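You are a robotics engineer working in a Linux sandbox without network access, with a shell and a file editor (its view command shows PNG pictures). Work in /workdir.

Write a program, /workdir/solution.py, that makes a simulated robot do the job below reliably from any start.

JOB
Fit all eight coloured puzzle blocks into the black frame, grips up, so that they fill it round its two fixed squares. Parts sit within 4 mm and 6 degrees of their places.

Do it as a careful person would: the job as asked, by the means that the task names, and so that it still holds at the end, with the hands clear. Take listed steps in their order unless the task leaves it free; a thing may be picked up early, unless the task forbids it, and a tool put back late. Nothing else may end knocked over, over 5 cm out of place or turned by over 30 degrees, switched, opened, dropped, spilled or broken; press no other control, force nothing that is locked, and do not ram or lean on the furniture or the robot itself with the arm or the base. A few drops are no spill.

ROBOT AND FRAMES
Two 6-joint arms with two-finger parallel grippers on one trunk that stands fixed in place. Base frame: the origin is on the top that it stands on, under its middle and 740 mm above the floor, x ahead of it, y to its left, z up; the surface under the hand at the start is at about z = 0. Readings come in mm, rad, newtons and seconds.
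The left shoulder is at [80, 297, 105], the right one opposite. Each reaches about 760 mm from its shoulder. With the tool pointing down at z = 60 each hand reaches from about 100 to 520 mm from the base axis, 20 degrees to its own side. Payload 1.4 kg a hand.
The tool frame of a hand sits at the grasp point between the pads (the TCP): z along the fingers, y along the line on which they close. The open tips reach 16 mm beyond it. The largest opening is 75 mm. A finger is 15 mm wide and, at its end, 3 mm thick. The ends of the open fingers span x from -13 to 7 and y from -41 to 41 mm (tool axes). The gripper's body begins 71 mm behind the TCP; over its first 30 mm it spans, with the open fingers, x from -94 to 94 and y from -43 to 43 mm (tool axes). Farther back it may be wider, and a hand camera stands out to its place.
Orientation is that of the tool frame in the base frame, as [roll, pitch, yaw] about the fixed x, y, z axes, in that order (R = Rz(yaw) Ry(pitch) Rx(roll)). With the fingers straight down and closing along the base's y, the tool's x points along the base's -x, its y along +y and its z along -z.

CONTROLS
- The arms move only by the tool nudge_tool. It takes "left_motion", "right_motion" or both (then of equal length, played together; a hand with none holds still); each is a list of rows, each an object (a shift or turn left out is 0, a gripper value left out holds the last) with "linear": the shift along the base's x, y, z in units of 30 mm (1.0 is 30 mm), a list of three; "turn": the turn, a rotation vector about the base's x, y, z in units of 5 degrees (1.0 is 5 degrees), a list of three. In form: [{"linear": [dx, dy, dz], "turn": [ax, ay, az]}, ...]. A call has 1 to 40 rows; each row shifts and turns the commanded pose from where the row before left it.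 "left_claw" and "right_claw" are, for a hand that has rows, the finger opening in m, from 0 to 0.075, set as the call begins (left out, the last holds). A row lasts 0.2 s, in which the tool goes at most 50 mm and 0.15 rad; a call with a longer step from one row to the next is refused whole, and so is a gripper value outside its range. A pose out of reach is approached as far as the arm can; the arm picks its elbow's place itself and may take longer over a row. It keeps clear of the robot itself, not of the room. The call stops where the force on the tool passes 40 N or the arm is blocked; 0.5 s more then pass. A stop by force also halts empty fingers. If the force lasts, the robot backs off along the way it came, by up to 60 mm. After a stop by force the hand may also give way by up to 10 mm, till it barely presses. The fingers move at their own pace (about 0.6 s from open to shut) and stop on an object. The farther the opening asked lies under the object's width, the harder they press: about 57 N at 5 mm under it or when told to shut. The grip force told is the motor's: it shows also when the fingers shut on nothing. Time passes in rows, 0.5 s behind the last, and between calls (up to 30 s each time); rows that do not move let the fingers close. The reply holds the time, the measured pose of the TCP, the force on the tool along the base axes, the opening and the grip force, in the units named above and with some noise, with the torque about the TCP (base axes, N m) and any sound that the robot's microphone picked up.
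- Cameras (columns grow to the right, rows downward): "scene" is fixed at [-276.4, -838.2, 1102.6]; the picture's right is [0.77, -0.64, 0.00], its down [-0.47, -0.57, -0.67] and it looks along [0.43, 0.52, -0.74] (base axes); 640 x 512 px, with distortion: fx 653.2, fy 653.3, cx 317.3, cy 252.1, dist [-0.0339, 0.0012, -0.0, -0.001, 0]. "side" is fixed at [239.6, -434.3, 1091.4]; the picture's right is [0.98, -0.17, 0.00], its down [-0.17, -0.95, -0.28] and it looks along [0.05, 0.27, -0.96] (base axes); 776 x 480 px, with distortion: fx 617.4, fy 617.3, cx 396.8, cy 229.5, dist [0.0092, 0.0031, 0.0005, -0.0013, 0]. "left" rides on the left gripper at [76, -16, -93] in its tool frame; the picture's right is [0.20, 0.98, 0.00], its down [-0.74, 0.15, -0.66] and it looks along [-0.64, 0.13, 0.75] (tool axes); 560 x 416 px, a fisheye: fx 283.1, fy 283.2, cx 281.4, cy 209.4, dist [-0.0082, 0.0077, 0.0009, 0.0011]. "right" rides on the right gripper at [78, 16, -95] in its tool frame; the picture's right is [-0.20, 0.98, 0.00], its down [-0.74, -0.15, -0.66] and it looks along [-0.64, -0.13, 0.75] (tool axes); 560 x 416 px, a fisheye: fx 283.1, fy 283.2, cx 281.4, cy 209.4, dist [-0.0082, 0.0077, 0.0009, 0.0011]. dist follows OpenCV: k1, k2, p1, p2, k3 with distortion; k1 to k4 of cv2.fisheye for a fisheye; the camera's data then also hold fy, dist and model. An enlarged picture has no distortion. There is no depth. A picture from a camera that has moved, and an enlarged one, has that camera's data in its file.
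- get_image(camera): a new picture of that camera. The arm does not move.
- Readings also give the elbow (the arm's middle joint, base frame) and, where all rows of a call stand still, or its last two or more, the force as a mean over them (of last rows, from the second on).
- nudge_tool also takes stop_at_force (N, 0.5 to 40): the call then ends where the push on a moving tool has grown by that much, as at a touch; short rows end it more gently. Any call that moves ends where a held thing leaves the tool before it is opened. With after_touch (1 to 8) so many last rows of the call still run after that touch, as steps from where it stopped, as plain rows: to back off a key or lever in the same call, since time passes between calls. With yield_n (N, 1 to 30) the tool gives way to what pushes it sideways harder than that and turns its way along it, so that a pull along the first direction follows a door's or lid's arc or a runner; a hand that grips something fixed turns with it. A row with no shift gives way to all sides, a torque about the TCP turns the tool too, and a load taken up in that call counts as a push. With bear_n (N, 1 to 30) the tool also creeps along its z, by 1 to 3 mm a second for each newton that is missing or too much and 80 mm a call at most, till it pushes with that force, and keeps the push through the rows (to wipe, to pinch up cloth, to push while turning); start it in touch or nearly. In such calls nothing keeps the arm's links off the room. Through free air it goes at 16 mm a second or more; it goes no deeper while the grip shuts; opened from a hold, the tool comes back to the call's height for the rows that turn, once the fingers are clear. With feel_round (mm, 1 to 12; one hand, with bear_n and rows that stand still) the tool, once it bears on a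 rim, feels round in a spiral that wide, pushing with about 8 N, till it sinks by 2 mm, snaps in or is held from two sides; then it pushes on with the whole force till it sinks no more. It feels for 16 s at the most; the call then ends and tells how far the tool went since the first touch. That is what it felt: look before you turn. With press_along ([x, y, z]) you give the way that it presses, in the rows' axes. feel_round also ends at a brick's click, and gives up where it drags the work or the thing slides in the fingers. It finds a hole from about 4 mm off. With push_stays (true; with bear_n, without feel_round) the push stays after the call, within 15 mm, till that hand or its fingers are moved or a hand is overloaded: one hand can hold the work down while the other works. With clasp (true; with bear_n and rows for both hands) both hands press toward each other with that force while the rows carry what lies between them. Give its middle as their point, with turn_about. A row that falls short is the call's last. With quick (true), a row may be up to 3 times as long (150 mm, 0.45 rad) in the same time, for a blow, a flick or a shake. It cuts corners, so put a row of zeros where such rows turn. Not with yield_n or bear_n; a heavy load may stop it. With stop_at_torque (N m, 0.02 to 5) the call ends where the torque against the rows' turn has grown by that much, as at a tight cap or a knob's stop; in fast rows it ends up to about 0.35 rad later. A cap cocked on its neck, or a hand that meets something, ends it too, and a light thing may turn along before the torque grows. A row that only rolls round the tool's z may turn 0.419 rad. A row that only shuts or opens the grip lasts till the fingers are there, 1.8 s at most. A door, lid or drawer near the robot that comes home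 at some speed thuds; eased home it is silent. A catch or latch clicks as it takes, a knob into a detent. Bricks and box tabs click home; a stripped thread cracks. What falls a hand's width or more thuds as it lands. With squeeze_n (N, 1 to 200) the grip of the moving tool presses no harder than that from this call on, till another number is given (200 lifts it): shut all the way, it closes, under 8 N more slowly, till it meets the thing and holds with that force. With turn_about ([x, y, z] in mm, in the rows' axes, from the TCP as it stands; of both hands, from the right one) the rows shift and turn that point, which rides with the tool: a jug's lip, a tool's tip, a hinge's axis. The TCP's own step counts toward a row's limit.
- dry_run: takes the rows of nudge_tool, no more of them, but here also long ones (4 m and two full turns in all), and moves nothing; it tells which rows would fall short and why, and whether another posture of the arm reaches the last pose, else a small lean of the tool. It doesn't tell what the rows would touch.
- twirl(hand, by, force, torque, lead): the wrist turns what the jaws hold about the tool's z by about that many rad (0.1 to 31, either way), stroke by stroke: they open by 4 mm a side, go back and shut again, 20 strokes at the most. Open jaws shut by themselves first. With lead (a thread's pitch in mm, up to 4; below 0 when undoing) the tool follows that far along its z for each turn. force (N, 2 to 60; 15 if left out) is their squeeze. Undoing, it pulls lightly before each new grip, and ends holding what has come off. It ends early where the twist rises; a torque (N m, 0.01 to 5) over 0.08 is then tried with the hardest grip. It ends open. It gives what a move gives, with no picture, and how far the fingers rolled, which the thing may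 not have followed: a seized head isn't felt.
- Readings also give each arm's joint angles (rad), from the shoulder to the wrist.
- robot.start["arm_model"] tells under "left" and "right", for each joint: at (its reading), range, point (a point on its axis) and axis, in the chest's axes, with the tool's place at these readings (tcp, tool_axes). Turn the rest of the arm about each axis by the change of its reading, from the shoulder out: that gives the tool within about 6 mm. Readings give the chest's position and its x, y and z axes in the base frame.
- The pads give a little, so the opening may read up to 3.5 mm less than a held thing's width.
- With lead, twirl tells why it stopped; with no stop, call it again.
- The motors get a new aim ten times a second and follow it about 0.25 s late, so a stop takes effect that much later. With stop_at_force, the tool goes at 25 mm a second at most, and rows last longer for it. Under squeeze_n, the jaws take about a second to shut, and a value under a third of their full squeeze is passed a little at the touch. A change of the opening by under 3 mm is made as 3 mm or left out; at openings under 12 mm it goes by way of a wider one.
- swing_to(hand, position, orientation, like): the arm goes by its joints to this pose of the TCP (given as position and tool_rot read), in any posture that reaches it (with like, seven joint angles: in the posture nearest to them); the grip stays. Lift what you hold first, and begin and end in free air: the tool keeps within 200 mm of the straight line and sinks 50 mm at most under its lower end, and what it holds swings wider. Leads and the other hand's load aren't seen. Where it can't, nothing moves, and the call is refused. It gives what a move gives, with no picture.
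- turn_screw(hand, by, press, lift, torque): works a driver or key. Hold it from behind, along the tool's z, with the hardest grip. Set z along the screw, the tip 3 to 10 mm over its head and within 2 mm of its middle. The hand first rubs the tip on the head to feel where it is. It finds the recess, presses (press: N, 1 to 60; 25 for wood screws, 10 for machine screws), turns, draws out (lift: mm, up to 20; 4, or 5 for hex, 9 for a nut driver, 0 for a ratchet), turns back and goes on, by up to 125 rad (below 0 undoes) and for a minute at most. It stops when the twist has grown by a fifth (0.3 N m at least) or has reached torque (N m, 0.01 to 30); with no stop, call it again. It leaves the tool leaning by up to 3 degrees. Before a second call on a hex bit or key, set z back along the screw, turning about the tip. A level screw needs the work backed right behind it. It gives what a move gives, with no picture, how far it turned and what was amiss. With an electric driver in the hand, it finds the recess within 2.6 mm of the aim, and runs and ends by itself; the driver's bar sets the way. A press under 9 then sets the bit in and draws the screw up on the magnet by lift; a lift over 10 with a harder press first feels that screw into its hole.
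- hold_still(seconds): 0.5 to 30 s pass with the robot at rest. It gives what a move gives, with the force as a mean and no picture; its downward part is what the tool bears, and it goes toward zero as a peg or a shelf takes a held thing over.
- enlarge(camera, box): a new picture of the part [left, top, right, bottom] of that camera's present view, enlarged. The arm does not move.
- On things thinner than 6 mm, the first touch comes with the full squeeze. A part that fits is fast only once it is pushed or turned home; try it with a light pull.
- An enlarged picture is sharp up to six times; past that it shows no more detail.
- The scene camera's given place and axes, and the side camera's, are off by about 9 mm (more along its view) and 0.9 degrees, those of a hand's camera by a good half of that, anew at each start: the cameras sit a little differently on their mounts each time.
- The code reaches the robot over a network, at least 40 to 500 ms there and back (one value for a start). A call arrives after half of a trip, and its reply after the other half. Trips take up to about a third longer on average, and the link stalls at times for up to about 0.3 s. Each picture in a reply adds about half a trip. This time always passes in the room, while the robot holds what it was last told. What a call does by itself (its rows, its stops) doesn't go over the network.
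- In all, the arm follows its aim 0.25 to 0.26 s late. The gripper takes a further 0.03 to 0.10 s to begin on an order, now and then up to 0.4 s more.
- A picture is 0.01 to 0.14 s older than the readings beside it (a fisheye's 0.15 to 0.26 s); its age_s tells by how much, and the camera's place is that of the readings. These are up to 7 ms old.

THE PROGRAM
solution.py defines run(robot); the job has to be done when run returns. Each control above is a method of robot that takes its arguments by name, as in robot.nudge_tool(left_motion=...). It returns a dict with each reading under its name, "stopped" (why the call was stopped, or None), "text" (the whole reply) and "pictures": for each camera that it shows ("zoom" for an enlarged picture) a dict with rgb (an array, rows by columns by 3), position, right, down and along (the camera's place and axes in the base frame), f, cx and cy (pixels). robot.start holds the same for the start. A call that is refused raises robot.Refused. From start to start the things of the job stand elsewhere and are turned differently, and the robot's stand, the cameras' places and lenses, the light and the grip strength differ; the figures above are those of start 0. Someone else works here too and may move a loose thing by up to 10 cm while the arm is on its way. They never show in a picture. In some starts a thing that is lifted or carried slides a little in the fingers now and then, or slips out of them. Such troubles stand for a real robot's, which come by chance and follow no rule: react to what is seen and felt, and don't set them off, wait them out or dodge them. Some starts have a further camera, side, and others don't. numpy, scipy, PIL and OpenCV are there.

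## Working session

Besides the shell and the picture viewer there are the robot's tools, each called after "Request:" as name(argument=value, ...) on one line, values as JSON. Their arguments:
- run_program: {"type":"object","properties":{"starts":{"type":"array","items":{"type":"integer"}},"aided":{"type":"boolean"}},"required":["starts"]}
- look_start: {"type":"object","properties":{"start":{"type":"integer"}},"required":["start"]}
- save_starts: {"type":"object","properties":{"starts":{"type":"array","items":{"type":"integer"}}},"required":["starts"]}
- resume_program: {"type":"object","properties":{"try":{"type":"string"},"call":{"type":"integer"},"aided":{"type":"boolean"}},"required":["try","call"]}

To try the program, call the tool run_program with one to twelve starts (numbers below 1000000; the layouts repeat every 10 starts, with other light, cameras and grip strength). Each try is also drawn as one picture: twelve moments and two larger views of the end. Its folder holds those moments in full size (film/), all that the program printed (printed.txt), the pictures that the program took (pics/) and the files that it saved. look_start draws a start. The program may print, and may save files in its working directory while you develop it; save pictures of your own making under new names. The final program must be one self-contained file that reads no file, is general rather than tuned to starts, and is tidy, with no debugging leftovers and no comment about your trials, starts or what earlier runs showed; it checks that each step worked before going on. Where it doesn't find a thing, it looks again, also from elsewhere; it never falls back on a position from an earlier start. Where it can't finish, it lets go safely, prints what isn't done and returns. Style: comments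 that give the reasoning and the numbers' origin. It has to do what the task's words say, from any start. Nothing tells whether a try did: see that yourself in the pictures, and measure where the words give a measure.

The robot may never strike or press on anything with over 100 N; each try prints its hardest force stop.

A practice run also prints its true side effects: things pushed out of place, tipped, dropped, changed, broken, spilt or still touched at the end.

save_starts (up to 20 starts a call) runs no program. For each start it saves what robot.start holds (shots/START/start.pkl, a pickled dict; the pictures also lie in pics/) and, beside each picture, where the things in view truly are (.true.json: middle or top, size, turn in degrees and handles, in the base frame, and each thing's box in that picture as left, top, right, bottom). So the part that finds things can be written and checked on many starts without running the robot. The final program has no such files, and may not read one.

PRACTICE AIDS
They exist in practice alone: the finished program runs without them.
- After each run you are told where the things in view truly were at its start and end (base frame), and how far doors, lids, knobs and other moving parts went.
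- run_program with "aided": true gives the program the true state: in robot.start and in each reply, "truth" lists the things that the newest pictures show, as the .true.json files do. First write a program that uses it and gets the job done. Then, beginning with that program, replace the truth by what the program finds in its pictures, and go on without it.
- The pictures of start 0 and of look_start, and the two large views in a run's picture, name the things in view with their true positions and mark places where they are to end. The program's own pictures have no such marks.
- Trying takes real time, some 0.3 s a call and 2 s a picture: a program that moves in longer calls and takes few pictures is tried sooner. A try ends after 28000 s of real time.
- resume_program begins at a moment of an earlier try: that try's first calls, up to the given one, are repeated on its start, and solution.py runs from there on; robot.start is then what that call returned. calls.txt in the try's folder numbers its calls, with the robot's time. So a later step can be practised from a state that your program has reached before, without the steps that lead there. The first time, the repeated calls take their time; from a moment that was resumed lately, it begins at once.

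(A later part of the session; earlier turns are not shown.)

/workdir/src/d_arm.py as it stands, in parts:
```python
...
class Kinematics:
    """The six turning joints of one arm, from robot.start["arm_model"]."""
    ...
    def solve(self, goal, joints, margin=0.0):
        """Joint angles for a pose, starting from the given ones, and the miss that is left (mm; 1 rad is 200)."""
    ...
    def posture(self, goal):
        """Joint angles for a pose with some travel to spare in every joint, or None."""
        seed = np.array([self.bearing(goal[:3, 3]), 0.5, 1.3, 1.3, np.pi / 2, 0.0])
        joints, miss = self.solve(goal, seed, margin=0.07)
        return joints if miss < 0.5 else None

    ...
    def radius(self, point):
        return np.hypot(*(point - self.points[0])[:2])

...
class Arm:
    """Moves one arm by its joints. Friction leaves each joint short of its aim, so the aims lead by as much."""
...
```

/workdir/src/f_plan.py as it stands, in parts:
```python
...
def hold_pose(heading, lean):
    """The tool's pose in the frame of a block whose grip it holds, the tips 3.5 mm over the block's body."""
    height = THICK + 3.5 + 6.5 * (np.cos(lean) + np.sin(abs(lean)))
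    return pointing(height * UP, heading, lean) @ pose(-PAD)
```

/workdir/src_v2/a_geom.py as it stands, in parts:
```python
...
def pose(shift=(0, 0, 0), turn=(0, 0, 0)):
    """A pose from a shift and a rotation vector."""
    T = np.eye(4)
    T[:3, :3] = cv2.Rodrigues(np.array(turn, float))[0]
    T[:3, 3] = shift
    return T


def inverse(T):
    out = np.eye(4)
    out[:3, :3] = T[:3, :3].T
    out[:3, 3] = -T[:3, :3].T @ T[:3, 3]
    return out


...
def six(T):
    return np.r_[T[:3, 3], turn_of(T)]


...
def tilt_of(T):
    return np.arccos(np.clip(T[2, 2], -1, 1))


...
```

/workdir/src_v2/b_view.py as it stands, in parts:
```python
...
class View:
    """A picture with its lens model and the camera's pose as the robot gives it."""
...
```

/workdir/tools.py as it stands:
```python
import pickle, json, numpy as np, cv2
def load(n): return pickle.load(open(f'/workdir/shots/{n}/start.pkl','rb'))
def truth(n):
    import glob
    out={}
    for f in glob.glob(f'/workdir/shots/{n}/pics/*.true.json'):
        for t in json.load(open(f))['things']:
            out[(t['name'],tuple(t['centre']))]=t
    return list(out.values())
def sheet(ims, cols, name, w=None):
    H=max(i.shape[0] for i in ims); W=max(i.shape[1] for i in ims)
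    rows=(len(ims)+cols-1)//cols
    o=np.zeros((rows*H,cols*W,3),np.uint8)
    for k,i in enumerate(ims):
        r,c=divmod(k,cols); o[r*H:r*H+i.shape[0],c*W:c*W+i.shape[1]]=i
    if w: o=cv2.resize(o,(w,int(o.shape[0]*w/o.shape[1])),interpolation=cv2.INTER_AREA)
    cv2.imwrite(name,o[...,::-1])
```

```bash
cd /workdir && sed -n 536,675p runs/013_start4/printed.txt | cut -c1-200
```

```text
      go [ -2.1  -13.3    1.16  -3.42  -3.17  -5.77] [ 1.02  0.97  4.65 -0.23  0.88  0.23] #446
   [107] sight fra 0.77/261 pur 0.70/94 ora 0.88/78 red 0.78/78 whi 0.83/111 gre 0.79/68 yel 0.77/106 blu 0.97/67
seat blue 0.97 0.29 0.21 | pur [ 0.58 -0.09  0.15] ora [ 0.39  0.1  -0.2 ] red [ 0.84 -0.28 -0.31] whi [ 0.74 -0.12 -0.18] gre [ 1.43 -0.03 -0.34] yel [0.52 0.04 0.38] blu [ 1.45  0.04 -0.27] #447
      go [ 1.28 -7.73  3.82 -3.23  2.88  2.77] [ 1.6  -0.32  2.44 -0.12  0.41 -0.1 ] #448
   [108] inspect 0.88 tea 0.88/197
   [109] close tea 0.81/234
BLOCK teal [ 722.86 -357.82   -2.57   -0.04    0.06   -2.86] False #450
rough [   8.1    -0.     28.28 -160.95    0.     78.5 ] 52.00 [-0.17  1.16  0.63  0.52  1.2  -0.26] #450
      go [ -0.46  -7.72   9.18 -24.04  -2.61  -1.93] [ 5.73  1.24  0.61 -0.18  1.2   0.57] #451
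   [110] close tea 0.78/203
take 35 [12.79  4.65  1.63  0.29  1.31  0.8 ] #452
      go [-2.46 -3.39 13.73  0.66 -3.47  0.05] [ 7.81  1.84  3.62 -0.18  0.99  0.3 ] #454
   [111] close tea 0.80/209
take 7 [9.2  3.25 2.93 0.12 0.88 0.13] #455
      go [-0.63 -2.04 47.35  9.91 15.57 -5.63] [14.18  5.11  5.39 -1.32  1.37  1.  ] #456
   [112] close tea 0.84/200
take 7 [9.07 5.15 3.   1.16 0.65 0.74] #458
      go [ 0.78 31.17 -8.78 45.6  15.19 -5.42] [13.48  4.77  3.09 -1.14  1.03  0.89] #459
   [113] close tea 0.83/198
take 7 [9.52 4.93 3.41 1.17 0.62 0.78] #461
      go [-2.54 21.82  2.65 49.07 12.06 -4.23] [ 9.47  4.8   4.81 -0.92  0.37  0.39] #462
   [114] close tea 0.80/190
take 7 [8.62 4.02 4.44 1.1  0.13 0.29] #464
      go [-0.1  18.4  -4.53 54.71 13.22 -2.04] [ 8.68  2.62  5.43 -0.79  0.02  0.21] #465
   [115] close tea 0.84/193
take 7 [7.96 3.13 5.14 0.88 0.22 0.13] #467
Setback with the teal block: the hand does not get over its grip
      go [-0.53  0.87 -7.57  2.85 -3.75 -6.45] [3.05 0.31 1.19 0.1  0.38 0.49] #469
      go [ 1.37 -6.25 -4.32  2.04  1.74  0.88] [ 0.67 -0.22  3.03 -0.09  0.49  0.03] #471
   [116] inspect 0.64 fra 0.64/241
   [117] close fra 0.72/425
      go [-1.46 -7.86  1.52 -2.78 -3.57 -8.7 ] [2.43 0.56 2.92 0.15 0.52 0.43] #474
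   [118] inspect 0.89 tea 0.89/197
   [119] close tea 0.82/234
BLOCK teal [ 723.4  -356.45   -2.56   -0.04    0.06   -2.86] False #476
rough [   8.1    -0.     28.28 -160.95    0.     78.5 ] 52.00 [-0.17  1.16  0.63  0.53  1.2  -0.26] #476
      go [ -1.5  -12.83  14.35 -26.8   -2.54  -0.4 ] [ 6.84  1.75  1.83 -0.28  1.34  0.5 ] #477
   [120] close tea 0.78/204
take 35 [13.04  6.35  2.6   0.32  1.27  0.61] #479
      go [-1.63 -3.59 27.93 -4.16 -3.78  0.88] [ 8.1   1.56  2.82 -0.16  1.11  0.34] #481
   [121] close tea 0.82/208
take 7 [9.26 4.13 2.94 0.19 1.12 0.09] #483
      go [-1.84  1.7  42.85 25.33 17.23 -5.9 ] [ 9.96  5.08  5.53 -1.25  0.55  0.63] #484
   [122] close tea 0.81/192
take 7 [8.5  5.73 4.88 1.34 0.23 0.68] #486
      go [ -0.63 -34.7   50.   -36.33  15.41  -6.55] [22.67  6.3   8.22 -1.74  2.91  1.71] #487
   [123] close tea 0.84/186
take 7 [6.36 3.96 7.67 1.42 0.03 0.46] #489
      inch [  0.   -35.48   0.   -30.39  29.11 -11.69] [ 4.4  27.13 12.8  17.42  9.6  11.6 ] #489
      inch [  0.   -35.43   0.   -12.98  26.83  -9.41] [ 4.4  34.49 12.8  10.88 14.8  12.7 ] #490
      inch [  0.   -34.52   0.    14.34  23.14  -6.99] [ 4.4  40.59 12.8  10.88 15.95 11.79] #491
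      inch [  0.   -44.16   0.   -17.1    5.44   0.  ] [ 4.4  45.91 12.8  10.88 10.38 12.58] #492
      inch [  0.   -38.5    0.     7.18   4.73   0.  ] [ 4.4  45.91 12.8  10.88 12.37 12.58] #493
      inch [  0.   -32.73   0.    13.14   5.67   0.  ] [ 4.4  45.91 12.8  19.81 16.06 12.58] #494
at grip [-2.81 -2.95  5.4   0.16 -1.75 -0.38] #495
Setback with the teal block: the fingers do not get to its grip
      go [  0.87 -57.53  50.   -33.5    4.57  -3.19] [38.11  3.95 15.02 -1.37  4.3   2.12] #497
      go [  3.07  -7.6   52.37 -24.21  -6.08  12.71] [-6.86 -2.63 -9.55  0.39 -1.17 -0.55] #500
   [124] inspect 0.69 fra 0.69/236
   [125] close fra 0.80/487
      go [-0.84 -4.31 -5.4   2.59  2.89 -2.06] [ 2.68  1.02  2.84 -0.19  0.41  0.08] #504
   [126] inspect 0.90 tea 0.90/197
   [127] close tea 0.82/234
BLOCK teal [ 723.65 -357.82   -2.68   -0.04    0.06   -2.86] False #506
rough [   8.1    -0.     28.28 -160.95    0.     78.5 ] 52.00 [-0.17  1.17  0.62  0.53  1.2  -0.26] #506
      go [ -3.62   7.38 -24.85  -7.74  -5.92  -1.81] [ 7.79  3.45  0.76 -0.18  1.39  0.5 ] #507
   [128] close tea 0.77/204
take 35 [14.51  7.49  2.4   0.45  1.52  0.69] #508
      go [-2.07 12.63 -8.58 14.96 -1.15 -0.51] [ 9.09  2.71  2.76 -0.32  1.07  0.4 ] #510
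   [129] close tea 0.84/192
take 7 [10.1   3.18  2.03  0.32  0.94  0.29] #511
      go [-1.23 28.75 -4.95 39.92  0.7  -0.01] [10.57  2.96  2.38 -0.35  0.93  0.36] #512
   [130] close tea 0.82/195
take 7 [9.63 2.76 2.66 0.35 0.79 0.24] #514
      go [-1.63 11.21 38.07 25.27 -1.03 -2.32] [ 6.84  1.99  2.45 -0.15  0.5   0.28] #515
   [131] close tea 0.83/194
take 7 [9.11 2.17 3.26 0.32 0.72 0.3 ] #517
      go [ 1.37 27.8   1.84 66.77  7.51 -0.11] [ 9.57  1.15  4.28 -0.39  0.05  0.13] #518
   [132] close tea 0.83/193
take 7 [7.7  2.1  5.26 0.56 0.16 0.04] #520
      go [-0.18 12.42 25.48 41.25  8.07  0.15] [10.07  2.31  4.85 -0.61  0.45  0.24] #521
   [133] close tea 0.84/194
take 7 [8.26 2.39 4.47 0.65 0.11 0.02] #523
Setback with the teal block: the hand does not get over its grip
      go [ -0.63   1.4  -38.52  -0.81  -2.58  -1.66] [21.97  3.25  6.43 -0.65  2.83  1.3 ] #525
      go [ 2.04 -8.79 -1.52 -2.22  1.35 -1.51] [ 1.03 -0.41  3.07 -0.06  0.71  0.2 ] #528
   [134] inspect 0.64 fra 0.64/242
   [135] close fra 0.71/422
      go [-1.86 -6.76  1.2  -6.56 -5.87  0.88] [ 3.13 -0.02  2.34  0.27  0.69 -0.13] #531
   [136] inspect 0.89 tea 0.89/197
   [137] close tea 0.82/234
BLOCK teal [ 723.72 -358.08   -2.7    -0.04    0.06   -2.86] False #533
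rough [   8.1    -0.     28.28 -160.95    0.     78.5 ] 52.00 [-0.17  1.17  0.62  0.53  1.2  -0.26] #533
      go [ -2.09  -1.65  -2.41 -14.69  -4.87   1.8 ] [ 5.07  1.68  0.61 -0.08  1.04  0.21] #534
   [138] close tea 0.80/203
take 35 [12.25  4.32  2.    0.57  1.27  0.6 ] #535
      go [ -1.4  -12.7   21.55  -7.15  -0.52   3.31] [ 8.73  1.35  4.45 -0.33  1.07  0.21] #537
   [139] close tea 0.81/194
take 7 [9.33 4.02 2.62 0.33 0.67 0.16] #538
      go [ -1.28  48.65 -25.62  80.96  11.12  -7.78] [10.34  4.87  2.95 -0.77  0.21  0.56] #539
   [140] close tea 0.82/188
take 7 [8.03 3.19 5.17 0.82 0.04 0.57] #541
      go [ -1.93  28.56 -20.7   80.4   10.75  -3.1 ] [ 3.37  2.21  5.22 -0.44 -1.   -0.25] #542
   [141] close tea 0.81/193
take 7 [6.54 1.87 6.87 0.63 0.73 0.09] #544
      inch [ 0.   -7.02  0.   12.28 16.42 -5.01] [ 4.4  27.39 12.8  17.7   9.6  11.6 ] #544
      inch [  0.   -10.73   0.    16.67   6.06  -4.65] [ 4.4  46.24 12.8  11.06 14.41 16.61] #545
      inch [ 0.   0.   0.  11.1  0.   0. ] [ 4.4  28.91 12.8  33.43 13.46 10.89] #546
      inch [ 0.   -4.88  0.    4.7  -0.    0.  ] [ 4.4  28.91 12.8  16.85 13.46 10.89] #547
      inch [ 0.    3.43  0.   -0.   -0.    0.  ] [ 4.4  17.12 12.8  34.13 13.46 10.89] #548
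      inch [ 0.    6.75  0.    5.16 -2.06  0.  ] [ 4.4  17.12 12.8  34.13 13.46 10.89] #549
      inch [ 0.    8.54  0.   -0.   -2.47  4.85] [ 4.4  17.12 12.8  19.22 13.65 10.89] #550
      inch [ 0.    3.15  0.   -7.16 -2.08  0.  ] [ 4.4  23.92 12.8  19.22 16.5  14.32] #551
      inch [ 0.   -0.    0.   -4.09  1.86  0.  ] [ 4.4  27.43 12.8  18.51 17.35 14.32] #552
      inch [ 0.   -4.78  0.    4.78 -0.   -0.  ] [ 4.4  27.43 12.8  11.06  9.28 14.32] #553
      inch [ 0.   -3.78  0.   -0.   -6.03  0.  ] [ 4.4  17.12 12.8  34.13  9.28 14.32] #554
      inch [ 0.   -5.24  0.    4.66 -2.17 -0.  ] [ 4.4  17.12 12.8  34.13 15.55 14.32] #555
at grip [ 1.53 -1.28  2.56  0.54 -1.78 -0.87] #556
gripped 12.20 #557
      go [-1.26 -7.89 -3.18 -9.4   1.35 -0.44] [ 7.53  2.04  2.89 -0.42  1.02  0.43] #558
   [142] close tea 0.76/164
held [ 0.68  1.32 -0.65 -0.19 -0.23 -0.34] #559
      go [  0.64 -11.64  -3.26   0.09   1.48  -2.82] [ 1.33  0.79  5.54 -0.53  0.66  0.22] #560
      go [-1.4  24.28  5.51 -7.24 -0.99  0.69] [ -1.12   0.16 -11.52   0.75  -1.04  -0.16] #561
      inch [ 0.   48.26  0.   -0.   -0.    0.  ] [ 4.4  19.85 12.8  12.2   9.6  11.6 ] #561
      inch [ 0.  49.3  0.   0.  -0.   0. ] [ 4.4  29.36 12.8  12.2   9.6  11.6 ] #562
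      inch [ 0.   48.82  0.    0.   -5.73 -0.  ] [ 4.4  36.81 12.8  12.2   9.6  11.6 ] #563
      go [-0.47 -8.78  6.4  -7.54 -1.39 -1.89] [ 0.74  0.48  1.95 -0.24  0.52  0.09] #566
      go [ -0.4   -6.27 -10.47   2.21  -1.7   -0.67] [ 2.18 -0.12  4.29  0.09  0.83  0.02] #567
   [143] sight fra 0.88/435 pur 0.81/73 ora 0.91/54 red 0.93/57 whi 0.73/101 gre 0.90/63 yel 0.90/82 blu 0.92/60
seat purple 0.81 0.42 0.04 | pur [0.77 0.04 0.3 ] #568
seat orange 0.91 -0.04 0.18 | ora [ 0.24 -0.22 -0.55] #568
seat red 0.93 0.10 0.23 | red [ 0.87 -0.31 -0.02] #568
seat white 0.73 0.65 0.04 | whi [ 1.12  0.19 -0.15] #568
seat green 0.90 0.57 0.27 | gre [ 1.6   0.18 -0.05] #568
seat yellow 0.90 -0.14 0.06 | yel [0.61 0.03 0.29] #568
seat blue 0.92 -0.07 0.18 | blu [ 1.41 -0.38 -0.68] #568
DONE 7 #568
```

View /workdir/runs/013_start4/film.png

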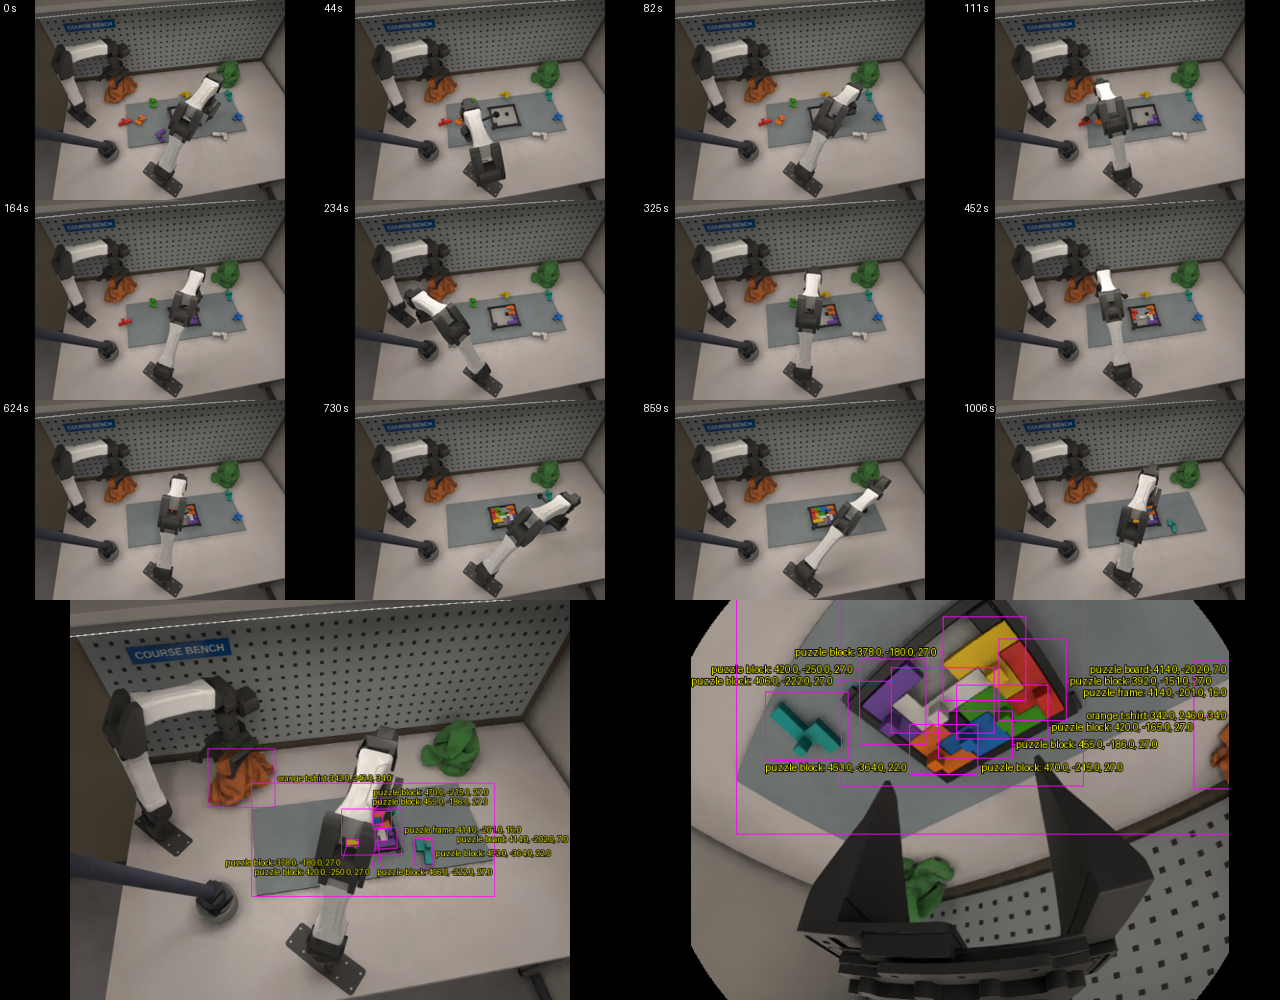

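```bash
cd /workdir && cat t21.py; cat > t23.py <<'EOF'
import sys,pickle,glob
from dev import *
run=int(sys.argv[1]); st=sys.argv[2]; a,b=int(sys.argv[3]),int(sys.argv[4])
L=pickle.load(open(glob.glob(f'runs/{run:03d}_start{st}/log.pkl')[0],'rb'))
S=load(int(st)%10); M=Kinematics(S,'right')
cmd=None
def toolof(r):
    T=pose(r['right_position']); T[:3,:3]=Rotation.from_euler('xyz',r['right_tool_rot']).as_matrix(); return T
cmd=toolof(S); q=np.array(S['right_joint angles'])[M.used]; t0=0
for i,(n,kw,r) in enumerate(L,1):
    if n=='swing_to':
        cmd=pose(kw['position']); cmd[:3,:3]=Rotation.from_euler('xyz',kw['orientation']).as_matrix()
    if n=='nudge_tool':
        for row in kw['right_motion']:
            c=cmd.copy(); c[:3,:3]=pose(turn=np.radians(5)*np.array(row['turn']))[:3,:3]@cmd[:3,:3]; c[:3,3]+=30*np.array(row['linear']); cmd=c
    if 'right_position' not in r: continue
    T=toolof(r); q=M.solve(T,np.array(r['right_joint angles'])[M.used])[0]
    if a<=i<=b and n in('nudge_tool','swing_to'):
        aim,miss=M.solve(cmd,q)
        print(i,n[:5],len(kw.get('right_motion',[])),'dt %.1f'%(r['t']-t0),'q',q,'aim',aim,'F',np.array(r['right_force']).round(0),'pos',T[:3,3].round(1))
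    t0=r['t']
EOF
python t23.py 13 4 450 470;python t23.py 13 4 533 562
```

```text
from dev import *
import sys
run=sys.argv[1]; a,b=int(sys.argv[2]),int(sys.argv[3])
L=pickle.load(open(f'runs/{run}/log.pkl','rb')); st=load(int(run.split('start')[1])%20)
class R: start=st
arm=Arm(R,'right'); M=arm.model; cmd=M.forward(arm.joints); aim=arm.joints.copy()
np.set_printoptions(precision=1,suppress=True,linewidth=200)
for i,(n,kw,r) in enumerate(L,1):
    if n!='nudge_tool':
        if a<=i<=b: print(i,n)
        continue
    for row in kw['right_motion']:
        c=pose(turn=np.radians(np.array(row['turn'])*5))@cmd; c[:3,3]=cmd[:3,3]+30*np.array(row['linear']); cmd=c
        aim,miss=M.solve(cmd,aim)
    before=arm.joints; arm.read(r)
    if r['stopped']: cmd=M.forward(arm.joints); aim=arm.joints.copy()
    if a<=i<=b: print(i,len(kw['right_motion']),'moved',1000*(arm.joints-before),'aim-q',1000*(aim-arm.joints),arm.tool[:3,3],'F',np.array(r['right_force']),('q %s'%np.round(arm.joints,2).tolist()) if len(sys.argv)>4 else '','miss %.0f'%miss if miss>1 else '')
451 nudge 16 dt 6.6 q [-0.169  1.113  0.623  0.546  1.198 -0.259] aim [-0.169  1.106  0.633  0.521  1.195 -0.261] F [-0. -0.  0.] pos [ 716.2 -361.    56. ]
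453 swing 0 dt 1.0 q [-0.168  1.117  0.616  0.55   1.197 -0.26 ] aim [-0.169  1.113  0.624  0.545  1.198 -0.259] F [ 1. -1.  1.] pos [ 716.5 -360.4   56.3]
454 nudge 12 dt 3.1 q [-0.171  1.223  0.486  0.615  1.188 -0.271] aim [-0.174  1.22   0.5    0.615  1.185 -0.271] F [1. 0. 0.] pos [ 719.  -362.3   30.6]
456 nudge 9 dt 2.7 q [-0.174  1.248  0.453  0.639  1.168 -0.264] aim [-0.175  1.246  0.5    0.649  1.184 -0.27 ] F [-3.  1.  0.] pos [ 717.4 -360.6   25.2]
457 swing 0 dt 0.8 q [-0.173  1.231  0.466  0.624  1.167 -0.262] aim [-0.174  1.248  0.453  0.639  1.168 -0.264] F [3. 0. 2.] pos [ 719.4 -359.9   32.7]
459 nudge 9 dt 2.6 q [-0.175  1.215  0.509  0.605  1.168 -0.264] aim [-0.174  1.246  0.5    0.651  1.183 -0.269] F [2. 0. 4.] pos [ 717.1 -361.    29. ]
460 swing 0 dt 0.8 q [-0.174  1.226  0.484  0.615  1.165 -0.264] aim [-0.175  1.215  0.509  0.605  1.168 -0.264] F [ 2. -0.  2.] pos [ 718.5 -360.3   30.1]
462 nudge 9 dt 2.6 q [-0.173  1.223  0.497  0.599  1.169 -0.268] aim [-0.175  1.245  0.5    0.648  1.181 -0.272] F [-1. -0.  3.] pos [ 719.8 -360.2   29.1]
463 swing 0 dt 0.8 q [-0.173  1.215  0.513  0.587  1.166 -0.268] aim [-0.173  1.223  0.497  0.599  1.169 -0.268] F [ 2. -0.  2.] pos [ 720.  -360.    30.1]
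465 nudge 9 dt 2.6 q [-0.173  1.221  0.505  0.586  1.171 -0.268] aim [-0.174  1.24   0.5    0.64   1.184 -0.27 ] F [-2.  0.  2.] pos [ 721.2 -361.2   29.3]
466 swing 0 dt 0.8 q [-0.174  1.22   0.504  0.583  1.168 -0.268] aim [-0.173  1.221  0.505  0.586  1.171 -0.268] F [ 2. -1.  2.] pos [ 721.9 -360.9   30.7]
468 nudge 5 dt 1.8 q [-0.173  1.226  0.494  0.588  1.169 -0.268] aim [-0.174  1.22   0.504  0.583  1.168 -0.268] F [0. 0. 0.] pos [ 722.2 -360.5   30.3]
469 nudge 13 dt 3.2 q [-0.173  1.143  0.508  0.581  1.168 -0.257] aim [-0.174  1.144  0.5    0.584  1.164 -0.263] F [1. 1. 1.] pos [ 725.3 -360.7   79.3]
470 swing 0 dt 0.8 q [-0.173  1.147  0.5    0.585  1.166 -0.256] aim [-0.173  1.143  0.508  0.581  1.168 -0.257] F [ 1. -1.  1.] pos [ 725.5 -360.6   79.2]
534 nudge 16 dt 6.5 q [-0.167  1.112  0.626  0.538  1.202 -0.261] aim [-0.169  1.111  0.624  0.524  1.197 -0.26 ] F [ 3. -1.  1.] pos [ 717.3 -360.7   56.4]
536 swing 0 dt 1.1 q [-0.166  1.115  0.622  0.54   1.202 -0.261] aim [-0.167  1.112  0.626  0.538  1.202 -0.261] F [1. 0. 1.] pos [ 717.6 -360.4   56.4]
537 nudge 13 dt 3.3 q [-0.172  1.229  0.478  0.616  1.184 -0.275] aim [-0.173  1.217  0.5    0.608  1.184 -0.272] F [-3. -0.  1.] pos [ 719.6 -362.2   29.6]
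539 nudge 9 dt 2.6 q [-0.174  1.21   0.526  0.582  1.173 -0.262] aim [-0.175  1.259  0.5    0.663  1.184 -0.27 ] F [2. 0. 5.] pos [ 719.1 -361.4   28.6]
540 swing 0 dt 0.8 q [-0.174  1.218  0.508  0.585  1.17  -0.261] aim [-0.174  1.21   0.526  0.582  1.173 -0.262] F [ 3. -0.  1.] pos [ 720.9 -360.9   30.1]
542 nudge 9 dt 2.6 q [-0.172  1.21   0.521  0.56   1.173 -0.267] aim [-0.174  1.239  0.5    0.641  1.184 -0.271] F [ 4. -0.  5.] pos [ 724.1 -361.3   33.6]
543 swing 0 dt 0.8 q [-0.172  1.22   0.509  0.567  1.17  -0.269] aim [-0.172  1.21   0.521  0.56   1.173 -0.267] F [ 3. -1.  0.] pos [ 724.  -360.8   30.9]
545 nudge 7 dt 2.3 q [-0.172  1.241  0.471  0.589  1.18  -0.269] aim [-0.172  1.214  0.509  0.578  1.184 -0.273] F [-0. -1. -1.] pos [ 724.7 -362.6   28.8]
546 nudge 7 dt 2.0 q [-0.173  1.221  0.492  0.58   1.184 -0.276] aim [-0.172  1.235  0.471  0.598  1.183 -0.271] F [ 2. -0.  0.] pos [ 724.6 -363.8   34.7]
547 nudge 7 dt 2.0 q [-0.173  1.239  0.465  0.604  1.185 -0.275] aim [-0.173  1.221  0.492  0.591  1.184 -0.276] F [1. 0. 0.] pos [ 723.1 -363.7   30.6]
548 nudge 6 dt 1.7 q [-0.173  1.216  0.496  0.588  1.184 -0.274] aim [-0.173  1.234  0.465  0.609  1.185 -0.275] F [0. 0. 0.] pos [ 722.7 -363.5   35.2]
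549 nudge 6 dt 1.9 q [-0.173  1.223  0.473  0.598  1.185 -0.274] aim [-0.173  1.219  0.496  0.588  1.184 -0.274] F [-0. -1.  1.] pos [ 724.  -364.1   38.1]
550 nudge 6 dt 1.8 q [-0.174  1.23   0.456  0.615  1.184 -0.275] aim [-0.173  1.229  0.473  0.603  1.184 -0.274] F [ 0. -0.  0.] pos [ 723.1 -364.1   38.4]
551 nudge 6 dt 1.8 q [-0.173  1.23   0.466  0.615  1.184 -0.274] aim [-0.174  1.236  0.456  0.615  1.182 -0.271] F [-0.  1. -0.] pos [ 721.5 -363.7   34. ]
552 nudge 6 dt 1.9 q [-0.173  1.23   0.474  0.607  1.183 -0.274] aim [-0.173  1.233  0.466  0.608  1.182 -0.274] F [-2.  0.  0.] pos [ 721.7 -363.    31.9]
553 nudge 6 dt 1.8 q [-0.171  1.206  0.533  0.558  1.192 -0.273] aim [-0.173  1.23   0.474  0.603  1.185 -0.274] F [-2.  1.  0.] pos [ 723.  -363.6   30.6]
554 nudge 6 dt 1.8 q [-0.173  1.184  0.581  0.527  1.192 -0.273] aim [-0.171  1.202  0.533  0.563  1.192 -0.273] F [4. 0. 1.] pos [ 722.2 -364.3   30.3]
555 nudge 6 dt 1.8 q [-0.172  1.18   0.593  0.514  1.191 -0.273] aim [-0.173  1.181  0.581  0.527  1.186 -0.273] F [ 4. -1.  1.] pos [ 722.9 -363.7   30.2]
556 nudge 6 dt 1.7 q [-0.174  1.184  0.589  0.51   1.184 -0.274] aim [-0.172  1.175  0.593  0.519  1.189 -0.273] F [ 1. -1.  0.] pos [ 723.9 -364.2   30.3]
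557 nudge 5 dt 1.6 q [-0.173  1.186  0.586  0.511  1.183 -0.274] aim [-0.174  1.184  0.589  0.51   1.184 -0.274] F [1. 0. 0.] pos [ 724.  -364.    30.1]
558 nudge 13 dt 3.2 q [-0.173  1.112  0.592  0.517  1.177 -0.269] aim [-0.174  1.104  0.589  0.508  1.179 -0.27 ] F [ 3. -0. -1.] pos [ 725.7 -362.9   74.4]
560 nudge 18 dt 5.1 q [-0.065  0.785  0.929  1.363  1.545 -0.576] aim [-0.064  0.774  0.926  1.363  1.547 -0.579] F [-1. -1. -2.] pos [ 494.2 -348.    73.3]
561 nudge 12 dt 3.0 q [-0.064  0.847  0.92   1.37   1.543 -0.58 ] aim [-0.065  0.871  0.926  1.363  1.542 -0.58 ] F [ 1. -1.  5.] pos [ 491.9 -347.3   50. ]
562 nudge 7 dt 2.0 q [-0.063  0.848  0.917  1.373  1.543 -0.58 ] aim [-0.064  0.856  0.92   1.37   1.543 -0.58 ] F [-3.  1.  2.] pos [ 492.1 -347.2   50.4]
```

```bash
cd /workdir && cat > t24.py <<'EOF'
from dev import *
S=load(4); M=Kinematics(S,'right')
class R: start=S
arm=Arm(R,'right'); mount=inverse(arm.tool)@View(S['pictures']['right']).pose
for n in (109,110,111,140):
    tag,v,B,cam=ov2=None,None,None,None
    f=f'/workdir/runs/013_start4/ov/{n:03d}.pkl'; tag,d,B,cam=pickle.load(open(f,'rb'))
    block=B[0][1]; print(n,six(block),M.radius(block[:3,3]),np.degrees(tilt_of(block)))
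print([t['centre'] for t in truth(4) if 'block' in t['name']])
block=pickle.load(open('/workdir/runs/013_start4/ov/111.pkl','rb'))[2][0][1]
for twist in (0,-12,-24,-35,12):
    row=[]
    for lean in range(42,57,2):
        best=None
        for q in range(4):
            hold=hold_pose(q*np.pi/2+np.radians(twist),np.radians(lean)); j=M.posture(block@hold)
            if j is not None: best=(lean,round(j[2],2),round((hold@mount)[2,3]-18-8,1))
        row.append(best)
    print(twist,[tuple(map(float,r)) for r in row if r])
print(M.low,M.high,M.points)
EOF
python t24.py; grep -l "rough" runs/*/printed.txt | xargs grep -h "^rough" | cut -c1-120
```

```text
109 [ 722.855 -357.824   -2.573   -0.039    0.062   -2.858] 665.355042526329 2.9158681448393873
110 [ 727.705 -360.257    3.485   -0.035    0.066   -2.849] 670.4004320327139 2.9670955774568486
111 [ 729.554 -361.184    3.987   -0.039    0.069   -2.85 ] 672.3260295487622 3.1617793576558175
140 [ 728.993 -360.62     3.977   -0.038    0.068   -2.849] 671.7157077112649 3.101168221760567
[[184.0, 59.0, 20.0], [382.0, 3.0, 22.0], [592.0, -463.0, 22.0], [242.0, -12.0, 22.0], [553.0, -118.0, 18.0], [422.0, -428.0, 19.0], [240.0, -172.0, 22.0], [712.0, -353.0, 22.0]]
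0 [(54.0, 0.59, -5.3), (56.0, 0.73, -10.0)]
-12 [(52.0, 0.64, -0.7), (54.0, 0.77, -5.3), (56.0, 0.87, -10.0)]
-24 [(52.0, 0.68, -0.7), (54.0, 0.8, -5.3), (56.0, 0.9, -10.0)]
-35 [(52.0, 0.59, -0.7), (54.0, 0.74, -5.3), (56.0, 0.84, -10.0)]
12 []
[-2.583 -1.536  0.45  -1.536  0.035 -2.059] [3.019 2.059 3.054 1.536 3.107 2.059] [[  60.  -300.2   64.1]
 [  80.  -300.   105. ]
 [ 195.1 -299.   342.6]
 [ 446.6 -296.9  361.6]
 [ 485.  -296.6  287. ]
 [ 445.  -296.6  252.3]]
rough [  0.     5.34  30.81 111.05 111.05 -27.69] 28.00 [ 0.12  0.84  0.98  0.82  1.42 -0.31] #301
rough [ -0.    -7.73  28.89 -98.35  98.35  43.79] 48.00 [-0.09  1.03  0.78  0.52  1.96  0.35] #377
rough [ -6.39   0.    30.28   0.   143.26   0.  ] 36.00 [ 0.37  0.84  1.03  0.88  1.6  -0.07] #286
rough [ -5.88   0.    30.58   0.   147.24   0.  ] 32.00 [-0.3   0.84  1.05  0.73  1.46 -0.12] #362
rough [   8.1    -0.     28.28 -160.95    0.     78.5 ] 52.00 [-0.17  1.16  0.63  0.52  1.2  -0.26] #450
rough [   8.1    -0.     28.28 -160.95    0.     78.5 ] 52.00 [-0.17  1.16  0.63  0.53  1.2  -0.26] #476
rough [   8.1    -0.     28.28 -160.95    0.     78.5 ] 52.00 [-0.17  1.17  0.62  0.53  1.2  -0.26] #506
rough [   8.1    -0.     28.28 -160.95    0.     78.5 ] 52.00 [-0.17  1.17  0.62  0.53  1.2  -0.26] #533
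```

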